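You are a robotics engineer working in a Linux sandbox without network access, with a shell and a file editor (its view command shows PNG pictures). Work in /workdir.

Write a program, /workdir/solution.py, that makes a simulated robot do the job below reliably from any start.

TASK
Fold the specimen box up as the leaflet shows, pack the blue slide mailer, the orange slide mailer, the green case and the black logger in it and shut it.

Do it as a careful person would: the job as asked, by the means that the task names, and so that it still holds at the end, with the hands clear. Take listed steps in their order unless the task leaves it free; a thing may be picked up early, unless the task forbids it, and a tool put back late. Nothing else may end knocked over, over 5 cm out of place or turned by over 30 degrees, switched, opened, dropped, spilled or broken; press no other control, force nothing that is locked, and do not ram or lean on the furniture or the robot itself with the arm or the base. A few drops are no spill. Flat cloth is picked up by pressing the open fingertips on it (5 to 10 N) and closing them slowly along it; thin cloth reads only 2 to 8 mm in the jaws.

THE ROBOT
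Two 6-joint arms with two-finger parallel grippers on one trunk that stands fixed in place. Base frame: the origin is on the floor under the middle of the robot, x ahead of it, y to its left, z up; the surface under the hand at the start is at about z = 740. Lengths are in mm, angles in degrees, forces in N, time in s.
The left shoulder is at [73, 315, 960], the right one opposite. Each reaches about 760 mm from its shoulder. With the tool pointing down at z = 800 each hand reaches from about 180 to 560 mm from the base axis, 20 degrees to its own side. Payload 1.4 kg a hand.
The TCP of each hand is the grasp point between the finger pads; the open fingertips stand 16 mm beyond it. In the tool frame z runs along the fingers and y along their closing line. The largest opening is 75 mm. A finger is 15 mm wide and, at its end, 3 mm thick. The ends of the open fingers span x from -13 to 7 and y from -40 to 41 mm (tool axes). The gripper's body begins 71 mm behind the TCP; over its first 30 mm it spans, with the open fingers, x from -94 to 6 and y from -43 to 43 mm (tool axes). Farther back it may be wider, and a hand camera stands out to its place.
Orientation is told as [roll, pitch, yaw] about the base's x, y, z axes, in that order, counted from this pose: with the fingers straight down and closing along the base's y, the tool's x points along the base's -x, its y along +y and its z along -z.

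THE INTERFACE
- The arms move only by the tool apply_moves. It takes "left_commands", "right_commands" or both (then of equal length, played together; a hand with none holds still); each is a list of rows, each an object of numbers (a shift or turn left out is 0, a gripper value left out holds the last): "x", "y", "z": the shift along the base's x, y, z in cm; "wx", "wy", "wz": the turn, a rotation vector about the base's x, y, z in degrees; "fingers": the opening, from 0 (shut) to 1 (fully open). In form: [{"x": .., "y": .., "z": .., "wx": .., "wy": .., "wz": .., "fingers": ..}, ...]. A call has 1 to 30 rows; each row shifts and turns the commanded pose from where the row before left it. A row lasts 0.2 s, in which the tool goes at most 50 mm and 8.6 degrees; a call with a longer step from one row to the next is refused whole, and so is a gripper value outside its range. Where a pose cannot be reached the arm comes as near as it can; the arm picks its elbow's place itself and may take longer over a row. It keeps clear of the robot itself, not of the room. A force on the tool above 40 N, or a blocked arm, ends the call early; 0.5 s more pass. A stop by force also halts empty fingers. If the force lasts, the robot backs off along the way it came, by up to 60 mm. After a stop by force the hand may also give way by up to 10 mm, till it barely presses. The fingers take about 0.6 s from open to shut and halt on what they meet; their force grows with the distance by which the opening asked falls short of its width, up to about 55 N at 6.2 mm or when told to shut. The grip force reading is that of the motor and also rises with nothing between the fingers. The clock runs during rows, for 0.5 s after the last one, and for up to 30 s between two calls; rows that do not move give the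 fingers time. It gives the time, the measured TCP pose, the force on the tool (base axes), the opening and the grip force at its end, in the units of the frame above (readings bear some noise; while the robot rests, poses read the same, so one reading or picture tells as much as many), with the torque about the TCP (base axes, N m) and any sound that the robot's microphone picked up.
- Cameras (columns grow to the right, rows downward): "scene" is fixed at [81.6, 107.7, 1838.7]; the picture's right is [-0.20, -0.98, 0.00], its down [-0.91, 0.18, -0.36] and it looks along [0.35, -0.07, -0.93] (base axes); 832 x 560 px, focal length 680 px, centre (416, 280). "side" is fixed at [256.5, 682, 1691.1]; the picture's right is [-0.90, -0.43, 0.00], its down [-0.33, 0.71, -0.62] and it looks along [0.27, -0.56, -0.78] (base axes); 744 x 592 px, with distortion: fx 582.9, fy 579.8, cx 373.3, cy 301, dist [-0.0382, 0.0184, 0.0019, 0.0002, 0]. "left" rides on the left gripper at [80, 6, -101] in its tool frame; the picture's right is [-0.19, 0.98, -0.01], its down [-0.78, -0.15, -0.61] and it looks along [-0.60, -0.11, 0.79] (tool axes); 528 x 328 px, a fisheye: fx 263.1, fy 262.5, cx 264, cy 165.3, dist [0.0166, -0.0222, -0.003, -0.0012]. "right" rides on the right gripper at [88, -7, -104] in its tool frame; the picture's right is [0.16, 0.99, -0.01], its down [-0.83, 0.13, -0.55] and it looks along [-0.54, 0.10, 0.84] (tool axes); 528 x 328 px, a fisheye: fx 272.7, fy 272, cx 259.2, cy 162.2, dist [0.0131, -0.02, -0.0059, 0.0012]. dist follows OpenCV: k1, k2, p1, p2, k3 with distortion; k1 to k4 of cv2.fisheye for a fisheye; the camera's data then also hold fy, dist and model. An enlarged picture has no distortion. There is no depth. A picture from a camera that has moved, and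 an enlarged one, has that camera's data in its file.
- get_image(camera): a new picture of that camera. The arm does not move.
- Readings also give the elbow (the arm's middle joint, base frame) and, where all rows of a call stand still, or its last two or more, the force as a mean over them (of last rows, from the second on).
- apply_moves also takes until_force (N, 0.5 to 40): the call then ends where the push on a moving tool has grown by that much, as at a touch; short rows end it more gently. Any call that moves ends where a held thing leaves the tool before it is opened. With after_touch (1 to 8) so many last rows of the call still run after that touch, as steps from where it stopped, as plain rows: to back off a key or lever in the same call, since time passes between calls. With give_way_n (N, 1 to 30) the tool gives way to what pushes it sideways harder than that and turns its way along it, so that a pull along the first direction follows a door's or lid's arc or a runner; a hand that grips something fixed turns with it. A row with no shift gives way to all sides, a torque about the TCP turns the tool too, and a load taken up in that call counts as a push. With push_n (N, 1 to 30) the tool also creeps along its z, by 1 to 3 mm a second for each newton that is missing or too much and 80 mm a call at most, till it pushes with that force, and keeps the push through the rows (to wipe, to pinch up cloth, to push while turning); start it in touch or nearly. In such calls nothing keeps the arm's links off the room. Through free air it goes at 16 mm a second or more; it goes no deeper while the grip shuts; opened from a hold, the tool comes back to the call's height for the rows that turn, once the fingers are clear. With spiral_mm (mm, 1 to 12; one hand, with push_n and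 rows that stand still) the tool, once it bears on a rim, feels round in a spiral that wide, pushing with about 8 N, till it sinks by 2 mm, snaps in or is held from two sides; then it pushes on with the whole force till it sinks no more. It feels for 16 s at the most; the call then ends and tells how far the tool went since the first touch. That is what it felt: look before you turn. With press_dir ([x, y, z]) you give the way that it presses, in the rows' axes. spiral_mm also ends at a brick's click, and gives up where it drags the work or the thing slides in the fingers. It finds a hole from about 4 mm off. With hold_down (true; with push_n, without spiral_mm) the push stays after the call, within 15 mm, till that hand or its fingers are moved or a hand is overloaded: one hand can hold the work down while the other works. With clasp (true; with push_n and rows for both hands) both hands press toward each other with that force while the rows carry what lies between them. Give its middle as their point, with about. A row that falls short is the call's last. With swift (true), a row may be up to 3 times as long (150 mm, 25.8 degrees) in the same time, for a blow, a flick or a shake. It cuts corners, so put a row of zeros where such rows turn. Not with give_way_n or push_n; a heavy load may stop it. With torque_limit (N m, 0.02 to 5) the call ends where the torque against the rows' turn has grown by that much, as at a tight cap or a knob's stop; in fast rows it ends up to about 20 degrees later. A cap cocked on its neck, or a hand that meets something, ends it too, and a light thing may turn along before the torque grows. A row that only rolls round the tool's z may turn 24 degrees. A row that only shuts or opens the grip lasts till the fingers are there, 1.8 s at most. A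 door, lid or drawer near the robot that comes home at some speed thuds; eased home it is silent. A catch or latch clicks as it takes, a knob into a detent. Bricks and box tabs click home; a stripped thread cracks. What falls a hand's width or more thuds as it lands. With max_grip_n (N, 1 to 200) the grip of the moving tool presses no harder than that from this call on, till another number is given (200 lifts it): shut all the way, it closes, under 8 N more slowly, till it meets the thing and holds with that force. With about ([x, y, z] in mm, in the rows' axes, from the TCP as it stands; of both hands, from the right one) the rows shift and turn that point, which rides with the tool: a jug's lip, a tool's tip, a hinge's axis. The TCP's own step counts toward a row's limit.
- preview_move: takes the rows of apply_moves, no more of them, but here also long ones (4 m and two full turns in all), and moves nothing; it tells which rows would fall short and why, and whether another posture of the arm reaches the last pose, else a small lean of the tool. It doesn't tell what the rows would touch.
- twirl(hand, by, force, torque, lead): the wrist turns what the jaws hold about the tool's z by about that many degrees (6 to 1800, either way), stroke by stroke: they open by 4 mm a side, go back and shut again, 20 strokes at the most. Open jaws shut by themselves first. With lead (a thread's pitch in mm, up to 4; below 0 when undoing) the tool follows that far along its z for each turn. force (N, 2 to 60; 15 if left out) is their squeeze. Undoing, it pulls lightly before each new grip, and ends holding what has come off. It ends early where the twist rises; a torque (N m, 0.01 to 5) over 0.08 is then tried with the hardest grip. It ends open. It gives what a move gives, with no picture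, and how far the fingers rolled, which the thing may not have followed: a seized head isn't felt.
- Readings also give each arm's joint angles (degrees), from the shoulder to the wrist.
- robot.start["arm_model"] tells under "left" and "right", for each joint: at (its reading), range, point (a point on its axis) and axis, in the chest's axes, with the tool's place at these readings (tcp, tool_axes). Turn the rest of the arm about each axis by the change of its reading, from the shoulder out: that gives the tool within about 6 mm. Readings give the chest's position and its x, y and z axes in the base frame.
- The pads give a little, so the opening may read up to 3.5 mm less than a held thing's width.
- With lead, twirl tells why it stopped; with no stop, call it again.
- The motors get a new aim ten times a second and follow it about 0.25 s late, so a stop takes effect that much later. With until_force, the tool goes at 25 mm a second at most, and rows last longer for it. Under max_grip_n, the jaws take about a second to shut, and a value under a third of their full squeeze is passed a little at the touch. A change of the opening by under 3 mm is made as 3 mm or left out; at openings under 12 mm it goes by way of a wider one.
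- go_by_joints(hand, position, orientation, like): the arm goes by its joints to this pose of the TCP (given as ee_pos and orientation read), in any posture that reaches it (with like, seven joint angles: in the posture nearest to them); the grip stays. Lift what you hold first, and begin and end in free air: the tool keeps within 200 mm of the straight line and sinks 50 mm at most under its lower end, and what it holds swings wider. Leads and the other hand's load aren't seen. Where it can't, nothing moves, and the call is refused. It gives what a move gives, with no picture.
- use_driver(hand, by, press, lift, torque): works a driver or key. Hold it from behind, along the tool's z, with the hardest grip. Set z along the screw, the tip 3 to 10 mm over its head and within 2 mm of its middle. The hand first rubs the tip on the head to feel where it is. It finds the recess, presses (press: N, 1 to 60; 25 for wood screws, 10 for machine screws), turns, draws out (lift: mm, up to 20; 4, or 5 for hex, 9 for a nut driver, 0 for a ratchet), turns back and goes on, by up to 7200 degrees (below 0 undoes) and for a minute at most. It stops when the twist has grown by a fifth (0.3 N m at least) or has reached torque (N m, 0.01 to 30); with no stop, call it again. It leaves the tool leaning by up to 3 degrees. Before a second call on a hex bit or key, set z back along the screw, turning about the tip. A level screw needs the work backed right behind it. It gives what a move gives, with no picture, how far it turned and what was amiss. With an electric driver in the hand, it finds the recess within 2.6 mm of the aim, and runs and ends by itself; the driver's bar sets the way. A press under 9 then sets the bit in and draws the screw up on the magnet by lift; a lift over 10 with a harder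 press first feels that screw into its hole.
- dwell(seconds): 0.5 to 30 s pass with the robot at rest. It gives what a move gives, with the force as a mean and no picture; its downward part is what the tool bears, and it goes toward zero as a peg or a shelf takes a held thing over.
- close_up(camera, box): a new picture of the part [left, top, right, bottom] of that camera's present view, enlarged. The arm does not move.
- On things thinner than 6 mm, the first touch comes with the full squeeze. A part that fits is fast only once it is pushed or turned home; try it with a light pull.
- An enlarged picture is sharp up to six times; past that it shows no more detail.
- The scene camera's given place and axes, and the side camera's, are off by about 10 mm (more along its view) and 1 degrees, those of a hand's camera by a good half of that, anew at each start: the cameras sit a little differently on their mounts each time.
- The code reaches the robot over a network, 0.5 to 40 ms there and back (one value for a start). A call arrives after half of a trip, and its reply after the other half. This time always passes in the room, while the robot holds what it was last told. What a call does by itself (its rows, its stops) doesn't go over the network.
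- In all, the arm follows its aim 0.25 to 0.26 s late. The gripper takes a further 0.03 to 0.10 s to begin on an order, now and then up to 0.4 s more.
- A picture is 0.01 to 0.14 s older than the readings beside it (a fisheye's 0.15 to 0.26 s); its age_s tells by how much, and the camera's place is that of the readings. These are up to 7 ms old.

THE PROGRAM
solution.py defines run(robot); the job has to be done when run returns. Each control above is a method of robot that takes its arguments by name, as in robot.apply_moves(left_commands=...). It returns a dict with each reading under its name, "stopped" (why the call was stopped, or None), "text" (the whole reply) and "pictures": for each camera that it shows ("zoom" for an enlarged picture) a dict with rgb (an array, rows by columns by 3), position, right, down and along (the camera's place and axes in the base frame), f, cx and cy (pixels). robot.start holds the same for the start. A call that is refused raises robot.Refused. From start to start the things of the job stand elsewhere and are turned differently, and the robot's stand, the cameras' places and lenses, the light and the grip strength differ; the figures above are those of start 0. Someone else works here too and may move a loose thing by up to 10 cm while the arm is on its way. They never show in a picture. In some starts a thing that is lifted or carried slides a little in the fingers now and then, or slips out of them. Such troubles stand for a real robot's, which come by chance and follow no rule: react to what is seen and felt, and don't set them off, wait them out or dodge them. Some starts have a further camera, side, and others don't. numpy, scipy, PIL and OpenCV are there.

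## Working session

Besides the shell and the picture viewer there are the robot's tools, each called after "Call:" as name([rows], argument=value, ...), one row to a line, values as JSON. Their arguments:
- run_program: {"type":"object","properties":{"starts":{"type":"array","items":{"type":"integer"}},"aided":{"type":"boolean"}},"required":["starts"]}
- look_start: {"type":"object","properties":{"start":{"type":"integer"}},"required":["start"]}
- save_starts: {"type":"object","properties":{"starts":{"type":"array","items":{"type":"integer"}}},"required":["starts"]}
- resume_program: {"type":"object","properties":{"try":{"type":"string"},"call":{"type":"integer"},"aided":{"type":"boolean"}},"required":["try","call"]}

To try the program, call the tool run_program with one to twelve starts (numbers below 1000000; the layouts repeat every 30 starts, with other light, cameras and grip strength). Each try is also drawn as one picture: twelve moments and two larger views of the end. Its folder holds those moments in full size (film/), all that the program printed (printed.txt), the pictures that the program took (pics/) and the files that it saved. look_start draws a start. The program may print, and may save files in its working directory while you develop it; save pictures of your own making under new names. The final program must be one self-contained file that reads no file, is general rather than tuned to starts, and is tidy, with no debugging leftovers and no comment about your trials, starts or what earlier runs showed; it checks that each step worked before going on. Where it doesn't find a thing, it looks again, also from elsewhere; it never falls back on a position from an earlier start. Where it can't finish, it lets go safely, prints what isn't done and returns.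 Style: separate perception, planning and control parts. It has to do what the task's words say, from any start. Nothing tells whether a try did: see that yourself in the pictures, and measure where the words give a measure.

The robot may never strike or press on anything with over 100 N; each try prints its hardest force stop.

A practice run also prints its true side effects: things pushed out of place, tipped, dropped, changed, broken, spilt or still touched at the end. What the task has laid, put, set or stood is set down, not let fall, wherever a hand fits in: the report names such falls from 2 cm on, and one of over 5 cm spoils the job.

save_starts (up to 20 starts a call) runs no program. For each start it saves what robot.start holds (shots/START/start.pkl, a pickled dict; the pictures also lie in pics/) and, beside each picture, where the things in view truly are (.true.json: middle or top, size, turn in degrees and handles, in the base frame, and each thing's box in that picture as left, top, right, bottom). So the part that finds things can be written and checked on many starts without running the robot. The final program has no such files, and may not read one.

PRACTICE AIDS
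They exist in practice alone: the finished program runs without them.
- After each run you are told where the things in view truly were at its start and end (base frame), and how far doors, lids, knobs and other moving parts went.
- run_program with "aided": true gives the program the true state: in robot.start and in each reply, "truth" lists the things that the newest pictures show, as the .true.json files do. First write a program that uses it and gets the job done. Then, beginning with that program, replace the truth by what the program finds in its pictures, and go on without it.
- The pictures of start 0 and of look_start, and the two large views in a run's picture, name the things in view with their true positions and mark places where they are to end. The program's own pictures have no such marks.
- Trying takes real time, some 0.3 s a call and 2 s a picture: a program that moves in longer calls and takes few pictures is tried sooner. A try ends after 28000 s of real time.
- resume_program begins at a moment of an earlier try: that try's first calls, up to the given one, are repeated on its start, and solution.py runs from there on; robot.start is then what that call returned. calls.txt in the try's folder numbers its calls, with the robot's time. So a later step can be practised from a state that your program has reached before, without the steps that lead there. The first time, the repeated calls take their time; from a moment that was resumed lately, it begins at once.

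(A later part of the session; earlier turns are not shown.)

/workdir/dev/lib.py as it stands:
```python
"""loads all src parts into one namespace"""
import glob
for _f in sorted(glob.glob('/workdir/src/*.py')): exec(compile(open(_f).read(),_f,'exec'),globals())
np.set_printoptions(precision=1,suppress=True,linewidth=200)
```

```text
real 1799052501.7727292 80.64932179450989 21 ['stopped', 'text', 'taken', 'truth', 'pictures']

start 8: the program ran to its end; ended at 106 s after 68 calls; force stops 0; side effects: none; picture: runs/044_start8/film.png
truly, at the start (base frame, mm): specimen box middle [418.0, 28.0, 745.0], turned 169.0 degrees; blue slide mailer middle [458.0, 299.0, 753.0], turned 179.0 degrees; specimen box inside top [417.0, 27.0, 746.0], turned 169.0 degrees; orange slide mailer middle [339.0, 383.0, 753.0], turned -109.0 degrees; green case middle [413.0, -356.0, 752.0], turned 131.0 degrees; black logger middle [450.0, 413.0, 752.0], turned 162.0 degrees; specimen box right back ear middle [282.0, -54.0, 745.0], turned to 0.0 degrees (shut 90.0, open 0.0); specimen box right front ear middle [323.0, 156.0, 745.0], turned to -0.0 degrees (shut 90.0, open 0.0); specimen box right lid wing middle [272.0, -160.0, 745.0], turned to 0.0 degrees (shut 90.0, open 0.0); specimen box right side middle [303.0, 51.0, 745.0], turned to 0.0 degrees (shut 90.0, open 0.0); specimen box back wall middle [397.0, -77.0, 745.0], turned to -0.0 degrees (shut 90.0, open 0.0); specimen box inner wall middle [449.0, 190.0, 745.0], turned to -0.0 degrees (shut 90.0, open 0.0); specimen box wall top middle [444.0, 162.0, 745.0], turned to -0.0 degrees (shut 90.0, open 0.0); specimen box front wall middle [438.0, 134.0, 745.0], turned to -0.0 degrees (shut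 90.0, open 0.0); specimen box lid middle [378.0, -177.0, 745.0], turned to 0.0 degrees (shut 90.0, open 0.0); specimen box lid flap middle [359.0, -273.0, 745.0], turned to 0.0 degrees (shut 90.0, open 0.0)
truly, at the end (base frame, mm): specimen box middle [418.0, 28.0, 745.0], turned 169.0 degrees; blue slide mailer middle [458.0, 299.0, 753.0], turned 179.0 degrees; specimen box inside top [417.0, 27.0, 746.0], turned 169.0 degrees; orange slide mailer middle [339.0, 383.0, 753.0], turned -109.0 degrees; green case middle [413.0, -356.0, 752.0], turned 131.0 degrees; black logger middle [450.0, 413.0, 752.0], turned 162.0 degrees; specimen box lid flap middle [359.0, -273.0, 745.0], turned to 0.0 degrees (shut 90.0, open 0.0); specimen box right lid wing middle [272.0, -160.0, 745.0], turned to 0.0 degrees (shut 90.0, open 0.0); specimen box right front ear middle [323.0, 156.0, 745.0], turned to -0.0 degrees (shut 90.0, open 0.0); specimen box lid middle [378.0, -177.0, 745.0], turned to 0.0 degrees (shut 90.0, open 0.0); specimen box inner wall middle [449.0, 190.0, 745.0], turned to -0.0 degrees (shut 90.0, open 0.0); specimen box wall top middle [444.0, 162.0, 745.0], turned to -0.0 degrees (shut 90.0, open 0.0); specimen box left lid wing middle [482.0, -201.0, 745.0], turned to 0.0 degrees (shut 90.0, open 0.0); specimen box front wall middle [438.0, 134.0, 745.0], turned to -0.0 degrees (shut 90.0, open 0.0); specimen box right side middle [303.0, 51.0, 745.0], turned to 0.0 degrees (shut 90.0, open 0.0); specimen box right back ear middle [282.0, -54.0, 745.0], turned to 0.0 degrees (shut 90.0, open 0.0)
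truly, parts that move: specimen box right back ear turns from 90 (shut) to 0 (open) degrees: 0 at the start, 0 to 0 on the way, 0 at the end; specimen box right front ear turns from 90 (shut) to 0 (open) degrees: -0 at the start, -0 to -0 on the way, -0 at the end; specimen box right lid wing turns from 90 (shut) to 0 (open) degrees: 0 at the start, 0 to 0 on the way, 0 at the end; specimen box right side turns from 90 (shut) to 0 (open) degrees: 0 at the start, 0 to 0 on the way, 0 at the end; specimen box back wall turns from 90 (shut) to 0 (open) degrees: -0 at the start, -0 to -0 on the way, -0 at the end; specimen box inner wall turns from 90 (shut) to 0 (open) degrees: -0 at the start, -0 to -0 on the way, -0 at the end; specimen box wall top turns from 90 (shut) to 0 (open) degrees: -0 at the start, -0 to -0 on the way, -0 at the end; specimen box front wall turns from 90 (shut) to 0 (open) degrees: -0 at the start, -0 to -0 on the way, -0 at the end
real 1799052538.6443005 78.94174528121948 22 ['stopped', 'text', 'taken', 'truth', 'pictures']

start 12: the program ran to its end; ended at 101 s after 66 calls; force stops 0; side effects: none; picture: runs/044_start12/film.png
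truly, at the start (base frame, mm): specimen box middle [451.0, 144.0, 735.0], turned 8.0 degrees; blue slide mailer middle [399.0, -141.0, 743.0], turned -2.0 degrees; specimen box inside top [450.0, 145.0, 736.0], turned 8.0 degrees; orange slide mailer middle [352.0, 561.0, 743.0], turned 134.0 degrees; green case middle [585.0, 462.0, 742.0], turned -133.0 degrees; black logger middle [593.0, 306.0, 742.0], turned -53.0 degrees; specimen box left front ear middle [350.0, 21.0, 735.0], turned to -0.0 degrees (shut 90.0, open 0.0); specimen box left side middle [335.0, 127.0, 735.0], turned to 0.0 degrees (shut 90.0, open 0.0); specimen box front wall middle [466.0, 38.0, 735.0], turned to -0.0 degrees (shut 90.0, open 0.0); specimen box wall top middle [470.0, 9.0, 735.0], turned to -0.0 degrees (shut 90.0, open 0.0); specimen box inner wall middle [474.0, -19.0, 735.0], turned to -0.0 degrees (shut 90.0, open 0.0); specimen box left lid wing middle [315.0, 339.0, 735.0], turned to 0.0 degrees (shut 90.0, open 0.0); specimen box lid flap middle [407.0, 447.0, 735.0], turned to 0.0 degrees (shut 90.0, open 0.0); specimen box left back ear middle [320.0, 233.0, 735.0], turned to 0.0 degrees (shut 90.0, open 0.0); specimen box lid middle [421.0, 351.0, 735.0], turned to 0.0 degrees (shut 90.0, open 0.0); specimen box back wall middle [435.0, 250.0, 735.0], turned to -0.0 degrees (shut 90.0, open 0.0)
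truly, at the end (base frame, mm): specimen box middle [451.0, 144.0, 735.0], turned 8.0 degrees; blue slide mailer middle [399.0, -141.0, 743.0], turned -2.0 degrees; specimen box inside top [450.0, 145.0, 736.0], turned 8.0 degrees; orange slide mailer middle [352.0, 561.0, 743.0], turned 134.0 degrees; green case middle [585.0, 462.0, 742.0], turned -133.0 degrees; black logger middle [593.0, 306.0, 742.0], turned -53.0 degrees; specimen box left lid wing middle [315.0, 339.0, 735.0], turned to 0.0 degrees (shut 90.0, open 0.0); specimen box lid flap middle [407.0, 447.0, 735.0], turned to 0.0 degrees (shut 90.0, open 0.0); specimen box lid middle [421.0, 351.0, 735.0], turned to 0.0 degrees (shut 90.0, open 0.0); specimen box left back ear middle [320.0, 233.0, 735.0], turned to 0.0 degrees (shut 90.0, open 0.0); specimen box back wall middle [435.0, 250.0, 735.0], turned to -0.0 degrees (shut 90.0, open 0.0); specimen box right lid wing middle [526.0, 369.0, 735.0], turned to 0.0 degrees (shut 90.0, open 0.0); specimen box left side middle [335.0, 127.0, 735.0], turned to 0.0 degrees (shut 90.0, open 0.0); specimen box right back ear middle [551.0, 266.0, 735.0], turned to 0.0 degrees (shut 90.0, open 0.0); specimen box right side middle [567.0, 160.0, 735.0], turned to 0.0 degrees (shut 90.0, open 0.0); specimen box left front ear middle [350.0, 21.0, 735.0], turned to -0.0 degrees (shut 90.0, open 0.0)
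truly, parts that move: specimen box left front ear turns from 90 (shut) to 0 (open) degrees: -0 at the start, -0 to -0 on the way, -0 at the end; specimen box left side turns from 90 (shut) to 0 (open) degrees: 0 at the start, 0 to 0 on the way, 0 at the end; specimen box front wall turns from 90 (shut) to 0 (open) degrees: -0 at the start, -0 to -0 on the way, -0 at the end; specimen box wall top turns from 90 (shut) to 0 (open) degrees: -0 at the start, -0 to -0 on the way, -0 at the end; specimen box inner wall turns from 90 (shut) to 0 (open) degrees: -0 at the start, -0 to -0 on the way, -0 at the end; specimen box left lid wing turns from 90 (shut) to 0 (open) degrees: 0 at the start, 0 to 0 on the way, 0 at the end; specimen box lid flap turns from 90 (shut) to 0 (open) degrees: 0 at the start, 0 to 0 on the way, 0 at the end; specimen box left back ear turns from 90 (shut) to 0 (open) degrees: 0 at the start, 0 to 0 on the way, 0 at the end
real 1799052466.8567302 76.21518182754517 21 ['stopped', 'text', 'taken', 'truth', 'pictures']

start 13: the program ran to its end; ended at 103 s after 69 calls; force stops 0; side effects: none; picture: runs/044_start13/film.png
truly, at the start (base frame, mm): specimen box middle [444.0, -104.0, 733.0], turned -11.0 degrees; blue slide mailer middle [364.0, 549.0, 740.0], turned -139.0 degrees; specimen box inside top [445.0, -103.0, 734.0], turned -11.0 degrees; orange slide mailer middle [560.0, 381.0, 740.0], turned 143.0 degrees; green case middle [318.0, 353.0, 740.0], turned -83.0 degrees; black logger middle [548.0, -320.0, 739.0], turned 122.0 degrees; specimen box inner wall middle [412.0, -266.0, 733.0], turned to -0.0 degrees (shut 90.0, open 0.0); specimen box wall top middle [418.0, -238.0, 733.0], turned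 to -0.0 degrees (shut 90.0, open 0.0); specimen box front wall middle [423.0, -210.0, 733.0], turned to -0.0 degrees (shut 90.0, open 0.0); specimen box left lid wing middle [382.0, 125.0, 733.0], turned to 0.0 degrees (shut 90.0, open 0.0); specimen box right front ear middle [538.0, -233.0, 733.0], turned to -0.0 degrees (shut 90.0, open 0.0); specimen box left front ear middle [308.0, -187.0, 733.0], turned to -0.0 degrees (shut 90.0, open 0.0); specimen box lid flap middle [505.0, 196.0, 733.0], turned to 0.0 degrees (shut 90.0, open 0.0); specimen box lid middle [486.0, 101.0, 733.0], turned to 0.0 degrees (shut 90.0, open 0.0); specimen box left back ear middle [351.0, 23.0, 733.0], turned to 0.0 degrees (shut 90.0, open 0.0); specimen box back wall middle [466.0, 1.0, 733.0], turned to -0.0 degrees (shut 90.0, open 0.0)
truly, at the end (base frame, mm): specimen box middle [444.0, -104.0, 733.0], turned -11.0 degrees; blue slide mailer middle [364.0, 549.0, 740.0], turned -139.0 degrees; specimen box inside top [445.0, -103.0, 734.0], turned -11.0 degrees; orange slide mailer middle [560.0, 381.0, 740.0], turned 143.0 degrees; green case middle [318.0, 353.0, 740.0], turned -83.0 degrees; black logger middle [548.0, -320.0, 739.0], turned 122.0 degrees; specimen box inner wall middle [412.0, -266.0, 733.0], turned to -0.0 degrees (shut 90.0, open 0.0); specimen box left front ear middle [308.0, -187.0, 733.0], turned to -0.0 degrees (shut 90.0, open 0.0); specimen box wall top middle [418.0, -238.0, 733.0], turned to -0.0 degrees (shut 90.0, open 0.0); specimen box front wall middle [423.0, -210.0, 733.0], turned to -0.0 degrees (shut 90.0, open 0.0); specimen box left lid wing middle [382.0, 125.0, 733.0], turned to 0.0 degrees (shut 90.0, open 0.0); specimen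 box right front ear middle [538.0, -233.0, 733.0], turned to -0.0 degrees (shut 90.0, open 0.0); specimen box lid flap middle [505.0, 196.0, 733.0], turned to 0.0 degrees (shut 90.0, open 0.0); specimen box left side middle [330.0, -81.0, 733.0], turned to -0.0 degrees (shut 90.0, open 0.0); specimen box lid middle [486.0, 101.0, 733.0], turned to 0.0 degrees (shut 90.0, open 0.0); specimen box left back ear middle [351.0, 23.0, 733.0], turned to 0.0 degrees (shut 90.0, open 0.0)
truly, parts that move: specimen box inner wall turns from 90 (shut) to 0 (open) degrees: -0 at the start, -0 to -0 on the way, -0 at the end; specimen box wall top turns from 90 (shut) to 0 (open) degrees: -0 at the start, -0 to -0 on the way, -0 at the end; specimen box front wall turns from 90 (shut) to 0 (open) degrees: -0 at the start, -0 to -0 on the way, -0 at the end; specimen box left lid wing turns from 90 (shut) to 0 (open) degrees: 0 at the start, 0 to 0 on the way, 0 at the end; specimen box right front ear turns from 90 (shut) to 0 (open) degrees: -0 at the start, -0 to -0 on the way, -0 at the end; specimen box left front ear turns from 90 (shut) to 0 (open) degrees: -0 at the start, -0 to -0 on the way, -0 at the end; specimen box lid flap turns from 90 (shut) to 0 (open) degrees: 0 at the start, 0 to 0 on the way, 0 at the end; specimen box lid turns from 90 (shut) to 0 (open) degrees: 0 at the start, 0 to 0 on the way, 0 at the end
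real 1799052465.8992388 77.63694405555725 22 ['stopped', 'text', 'taken', 'truth', 'pictures']

start 18: the program ran to its end; ended at 101 s after 65 calls; force stops 0; side effects: none; picture: runs/044_start18/film.png
truly, at the start (base frame, mm): specimen box middle [440.0, 113.0, 738.0], turned 134.0 degrees; blue slide mailer middle [351.0, 520.0, 746.0], turned -63.0 degrees; specimen box inside top [439.0, 112.0, 739.0], turned 134.0 degrees; orange slide mailer middle [485.0, 451.0, 746.0], turned 73.0 degrees; green case middle [447.0, -242.0, 746.0], turned -8.0 degrees; black logger middle [605.0, 299.0, 745.0], turned 107.0 degrees; specimen box lid middle [291.0, -33.0, 738.0], turned to 0.0 degrees (shut 90.0, open 0.0); specimen box right lid wing middle [214.0, 41.0, 738.0], turned to 0.0 degrees (shut 90.0, open 0.0); specimen box lid flap middle [221.0, -101.0, 738.0], turned to 0.0 degrees (shut 90.0, open 0.0); specimen box back wall middle [364.0, 38.0, 738.0], turned to -0.0 degrees (shut 90.0, open 0.0); specimen box left lid wing middle [363.0, -112.0, 738.0], turned to 0.0 degrees (shut 90.0, open 0.0); specimen box right back ear middle [282.0, 122.0, 738.0], turned to 0.0 degrees (shut 90.0, open 0.0); specimen box left back ear middle [446.0, -45.0, 738.0], turned to 0.0 degrees (shut 90.0, open 0.0); specimen box right side middle [358.0, 197.0, 738.0], turned to 0.0 degrees (shut 90.0, open 0.0); specimen box right front ear middle [435.0, 272.0, 738.0], turned to -0.0 degrees (shut 90.0, open 0.0); specimen box left side middle [522.0, 29.0, 738.0], turned to 0.0 degrees (shut 90.0, open 0.0)
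truly, at the end (base frame, mm): specimen box middle [440.0, 113.0, 738.0], turned 134.0 degrees; blue slide mailer middle [351.0, 520.0, 746.0], turned -63.0 degrees; specimen box inside top [439.0, 112.0, 739.0], turned 134.0 degrees; orange slide mailer middle [485.0, 451.0, 746.0], turned 73.0 degrees; green case middle [447.0, -242.0, 746.0], turned -8.0 degrees; black logger middle [605.0, 299.0, 745.0], turned 107.0 degrees; specimen box right front ear middle [435.0, 272.0, 738.0], turned to -0.0 degrees (shut 90.0, open 0.0); specimen box right side middle [358.0, 197.0, 738.0], turned to 0.0 degrees (shut 90.0, open 0.0); specimen box right back ear middle [282.0, 122.0, 738.0], turned to 0.0 degrees (shut 90.0, open 0.0); specimen box left lid wing middle [363.0, -112.0, 738.0], turned to 0.0 degrees (shut 90.0, open 0.0); specimen box lid flap middle [221.0, -101.0, 738.0], turned to 0.0 degrees (shut 90.0, open 0.0); specimen box front wall middle [517.0, 188.0, 738.0], turned to -0.0 degrees (shut 90.0, open 0.0); specimen box wall top middle [538.0, 208.0, 738.0], turned to -0.0 degrees (shut 90.0, open 0.0); specimen box inner wall middle [558.0, 228.0, 738.0], turned to -0.0 degrees (shut 90.0, open 0.0); specimen box right lid wing middle [214.0, 41.0, 738.0], turned to 0.0 degrees (shut 90.0, open 0.0); specimen box lid middle [291.0, -33.0, 738.0], turned to 0.0 degrees (shut 90.0, open 0.0)
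truly, parts that move: specimen box lid turns from 90 (shut) to 0 (open) degrees: 0 at the start, 0 to 0 on the way, 0 at the end; specimen box right lid wing turns from 90 (shut) to 0 (open) degrees: 0 at the start, 0 to 0 on the way, 0 at the end; specimen box lid flap turns from 90 (shut) to 0 (open) degrees: 0 at the start, 0 to 0 on the way, 0 at the end; specimen box back wall turns from 90 (shut) to 0 (open) degrees: -0 at the start, -0 to -0 on the way, -0 at the end; specimen box left lid wing turns from 90 (shut) to 0 (open) degrees: 0 at the start, 0 to 0 on the way, 0 at the end; specimen box right back ear turns from 90 (shut) to 0 (open) degrees: 0 at the start, 0 to 0 on the way, 0 at the end; specimen box left back ear turns from 90 (shut) to 0 (open) degrees: 0 at the start, 0 to 0 on the way, 0 at the end; specimen box right side turns from 90 (shut) to 0 (open) degrees: 0 at the start, 0 to 0 on the way, 0 at the end
real 1799052467.0820823 79.78563714027405 21 ['stopped', 'text', 'taken', 'truth', 'pictures']

start 21: the program ran to its end; ended at 92 s after 60 calls; force stops 0; side effects: none; picture: runs/044_start21/film.png
truly, at the start (base frame, mm): specimen box middle [361.0, 237.0, 737.0], turned 157.0 degrees; blue slide mailer middle [219.0, 503.0, 744.0], turned -140.0 degrees; specimen box inside top [360.0, 236.0, 739.0], turned 157.0 degrees; orange slide mailer middle [372.0, 519.0, 744.0], turned -113.0 degrees; green case middle [440.0, -101.0, 746.0], turned 56.0 degrees; black logger middle [467.0, 467.0, 745.0], turned 17.0 degrees; specimen box lid middle [280.0, 44.0, 737.0], turned to -0.0 degrees (shut 90.0, open 0.0); specimen box right front ear middle [294.0, 382.0, 737.0], turned to -0.0 degrees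 (shut 90.0, open 0.0); specimen box wall top middle [413.0, 363.0, 737.0], turned to -0.0 degrees (shut 90.0, open 0.0); specimen box lid flap middle [242.0, -46.0, 737.0], turned to 0.0 degrees (shut 90.0, open 0.0); specimen box front wall middle [402.0, 336.0, 737.0], turned to -0.0 degrees (shut 90.0, open 0.0); specimen box inner wall middle [424.0, 389.0, 737.0], turned to -0.0 degrees (shut 90.0, open 0.0); specimen box left lid wing middle [377.0, 0.0, 737.0], turned to 0.0 degrees (shut 90.0, open 0.0); specimen box right lid wing middle [180.0, 83.0, 737.0], turned to 0.0 degrees (shut 90.0, open 0.0); specimen box back wall middle [319.0, 138.0, 737.0], turned to -0.0 degrees (shut 90.0, open 0.0); specimen box right side middle [252.0, 283.0, 737.0], turned to 0.0 degrees (shut 90.0, open 0.0)
truly, at the end (base frame, mm): specimen box middle [361.0, 237.0, 737.0], turned 157.0 degrees; blue slide mailer middle [219.0, 503.0, 744.0], turned -140.0 degrees; specimen box inside top [360.0, 236.0, 739.0], turned 157.0 degrees; orange slide mailer middle [372.0, 519.0, 744.0], turned -113.0 degrees; green case middle [440.0, -101.0, 746.0], turned 56.0 degrees; black logger middle [467.0, 467.0, 745.0], turned 17.0 degrees; specimen box right front ear middle [294.0, 382.0, 737.0], turned to -0.0 degrees (shut 90.0, open 0.0); specimen box right side middle [252.0, 283.0, 737.0], turned to 0.0 degrees (shut 90.0, open 0.0); specimen box front wall middle [402.0, 336.0, 737.0], turned to -0.0 degrees (shut 90.0, open 0.0); specimen box wall top middle [413.0, 363.0, 737.0], turned to -0.0 degrees (shut 90.0, open 0.0); specimen box inner wall middle [424.0, 389.0, 737.0], turned to -0.0 degrees (shut 90.0, open 0.0); specimen box right back ear middle [211.0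, 184.0, 737.0], turned to 0.0 degrees (shut 90.0, open 0.0); specimen box left front ear middle [510.0, 291.0, 737.0], turned to -0.0 degrees (shut 90.0, open 0.0); specimen box back wall middle [319.0, 138.0, 737.0], turned to -0.0 degrees (shut 90.0, open 0.0); specimen box left side middle [469.0, 192.0, 737.0], turned to 0.0 degrees (shut 90.0, open 0.0); specimen box right lid wing middle [180.0, 83.0, 737.0], turned to 0.0 degrees (shut 90.0, open 0.0)
truly, parts that move: specimen box lid turns from 90 (shut) to 0 (open) degrees: -0 at the start, -0 to -0 on the way, -0 at the end; specimen box right front ear turns from 90 (shut) to 0 (open) degrees: -0 at the start, -0 to -0 on the way, -0 at the end; specimen box wall top turns from 90 (shut) to 0 (open) degrees: -0 at the start, -0 to -0 on the way, -0 at the end; specimen box lid flap turns from 90 (shut) to 0 (open) degrees: 0 at the start, 0 to 0 on the way, 0 at the end; specimen box front wall turns from 90 (shut) to 0 (open) degrees: -0 at the start, -0 to -0 on the way, -0 at the end; specimen box inner wall turns from 90 (shut) to 0 (open) degrees: -0 at the start, -0 to -0 on the way, -0 at the end; specimen box left lid wing turns from 90 (shut) to 0 (open) degrees: 0 at the start, 0 to 0 on the way, 0 at the end; specimen box right lid wing turns from 90 (shut) to 0 (open) degrees: 0 at the start, 0 to 0 on the way, 0 at the end
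real 1799052537.7904012 67.67477750778198 19 ['stopped', 'text', 'taken', 'truth', 'pictures']

start 23: the program ran to its end; ended at 108 s after 66 calls; force stops 0; side effects: none; picture: runs/044_start23/film.png
truly, at the start (base frame, mm): specimen box middle [347.0, 115.0, 732.0], turned 169.0 degrees; blue slide mailer middle [294.0, 415.0, 740.0], turned 139.0 degrees; specimen box inside top [347.0, 113.0, 733.0], turned 169.0 degrees; orange slide mailer middle [438.0, 344.0, 740.0], turned 154.0 degrees; green case middle [248.0, 326.0, 739.0], turned -121.0 degrees; black logger middle [484.0, -155.0, 739.0], turned 81.0 degrees; specimen box back wall middle [327.0, 10.0, 732.0], turned to -0.0 degrees (shut 90.0, open 0.0); specimen box right back ear middle [212.0, 33.0, 732.0], turned to 0.0 degrees (shut 90.0, open 0.0); specimen box inner wall middle [379.0, 276.0, 732.0], turned to -0.0 degrees (shut 90.0, open 0.0); specimen box right side middle [233.0, 138.0, 732.0], turned to -0.0 degrees (shut 90.0, open 0.0); specimen box lid middle [307.0, -90.0, 732.0], turned to -0.0 degrees (shut 90.0, open 0.0); specimen box right lid wing middle [202.0, -73.0, 732.0], turned to 0.0 degrees (shut 90.0, open 0.0); specimen box wall top middle [374.0, 249.0, 732.0], turned to -0.0 degrees (shut 90.0, open 0.0); specimen box front wall middle [368.0, 220.0, 732.0], turned to -0.0 degrees (shut 90.0, open 0.0); specimen box left back ear middle [442.0, -12.0, 732.0], turned to 0.0 degrees (shut 90.0, open 0.0); specimen box right front ear middle [253.0, 243.0, 732.0], turned to -0.0 degrees (shut 90.0, open 0.0)
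truly, at the end (base frame, mm): specimen box middle [347.0, 115.0, 732.0], turned 169.0 degrees; blue slide mailer middle [294.0, 415.0, 740.0], turned 139.0 degrees; specimen box inside top [347.0, 113.0, 733.0], turned 169.0 degrees; orange slide mailer middle [438.0, 344.0, 740.0], turned 154.0 degrees; green case middle [248.0, 326.0, 739.0], turned -121.0 degrees; black logger middle [484.0, -155.0, 739.0], turned 81.0 degrees; specimen box right front ear middle [253.0, 243.0, 732.0], turned to -0.0 degrees (shut 90.0, open 0.0); specimen box inner wall middle [379.0, 276.0, 732.0], turned to -0.0 degrees (shut 90.0, open 0.0); specimen box wall top middle [374.0, 249.0, 732.0], turned to -0.0 degrees (shut 90.0, open 0.0); specimen box front wall middle [368.0, 220.0, 732.0], turned to -0.0 degrees (shut 90.0, open 0.0); specimen box lid flap middle [288.0, -186.0, 732.0], turned to 0.0 degrees (shut 90.0, open 0.0); specimen box right side middle [233.0, 138.0, 732.0], turned to -0.0 degrees (shut 90.0, open 0.0); specimen box left front ear middle [483.0, 198.0, 732.0], turned to -0.0 degrees (shut 90.0, open 0.0); specimen box lid middle [307.0, -90.0, 732.0], turned to -0.0 degrees (shut 90.0, open 0.0); specimen box left lid wing middle [411.0, -114.0, 732.0], turned to 0.0 degrees (shut 90.0, open 0.0); specimen box right lid wing middle [202.0, -73.0, 732.0], turned to 0.0 degrees (shut 90.0, open 0.0)
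truly, parts that move: specimen box back wall turns from 90 (shut) to 0 (open) degrees: -0 at the start, -0 to -0 on the way, -0 at the end; specimen box right back ear turns from 90 (shut) to 0 (open) degrees: 0 at the start, 0 to 0 on the way, 0 at the end; specimen box inner wall turns from 90 (shut) to 0 (open) degrees: -0 at the start, -0 to -0 on the way, -0 at the end; specimen box right side turns from 90 (shut) to 0 (open) degrees: -0 at the start, -0 to -0 on the way, -0 at the end; specimen box lid turns from 90 (shut) to 0 (open) degrees: -0 at the start, -0 to -0 on the way, -0 at the end; specimen box right lid wing turns from 90 (shut) to 0 (open) degrees: 0 at the start, 0 to 0 on the way, 0 at the end; specimen box wall top turns from 90 (shut) to 0 (open) degrees: -0 at the start, -0 to -0 on the way, -0 at the end; specimen box front wall turns from 90 (shut) to 0 (open) degrees: -0 at the start, -0 to -0 on the way, -0 at the end
real 1799052499.5783463 86.2931957244873 21 ['stopped', 'text', 'taken', 'truth', 'pictures']
```

```bash
cd /workdir; tail -n 3 runs/04[4-9]*/printed.txt runs/05*/printed.txt | cut -c1-150 | grep -v '^$'; df -h /workdir | tail -1; du -sh runs
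```

```text
==> runs/044_start0/printed.txt <==
real 1799052523.5018635 75.91119694709778 22 ['stopped', 'text', 'taken', 'truth', 'pictures']
==> runs/044_start1/printed.txt <==
real 1799052500.350183 82.37624049186707 22 ['stopped', 'text', 'taken', 'truth', 'pictures']
==> runs/044_start12/printed.txt <==
real 1799052466.8567302 76.21518182754517 21 ['stopped', 'text', 'taken', 'truth', 'pictures']
==> runs/044_start13/printed.txt <==
real 1799052465.8992388 77.63694405555725 22 ['stopped', 'text', 'taken', 'truth', 'pictures']
==> runs/044_start18/printed.txt <==
real 1799052467.0820823 79.78563714027405 21 ['stopped', 'text', 'taken', 'truth', 'pictures']
==> runs/044_start2/printed.txt <==
real 1799052537.9951255 71.76226282119751 22 ['stopped', 'text', 'taken', 'truth', 'pictures']
==> runs/044_start21/printed.txt <==
real 1799052537.7904012 67.67477750778198 19 ['stopped', 'text', 'taken', 'truth', 'pictures']
==> runs/044_start23/printed.txt <==
real 1799052499.5783463 86.2931957244873 21 ['stopped', 'text', 'taken', 'truth', 'pictures']
==> runs/044_start3/printed.txt <==
real 1799052500.641178 78.60548448562622 21 ['stopped', 'text', 'taken', 'truth', 'pictures']
==> runs/044_start5/printed.txt <==
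real 1799052467.3565295 75.26321697235107 22 ['stopped', 'text', 'taken', 'truth', 'pictures']
==> runs/044_start7/printed.txt <==
real 1799052501.7727292 80.64932179450989 21 ['stopped', 'text', 'taken', 'truth', 'pictures']
==> runs/044_start8/printed.txt <==
real 1799052538.6443005 78.94174528121948 22 ['stopped', 'text', 'taken', 'truth', 'pictures']
/dev/vda        252G  2.2G   80G   3% /
547M	runstail: cannot open 'runs/05*/printed.txt' for reading: No such file or directory
```

```bash
cd /workdir
cd dev; python3 - <<'E'
import pickle,cv2,numpy as np
L=pickle.load(open('/workdir/runs/044_start18/log.pkl','rb'))
print(L[2]['reply']['taken'], L[2]['reply']['text'][:300], L[1]['reply']['pictures']['zoom']['rgb'].shape)
ims=[cv2.resize(list(e['reply']['pictures'].values())[0]['rgb'][...,::-1],(396,246),interpolation=cv2.INTER_AREA) for e in L[:20]]
cv2.imwrite('/workdir/pics/m.png',np.vstack([np.hstack(ims[i:i+5]) for i in range(0,20,5)]))
E
```

```text
 taken (560, 832, 3)
```

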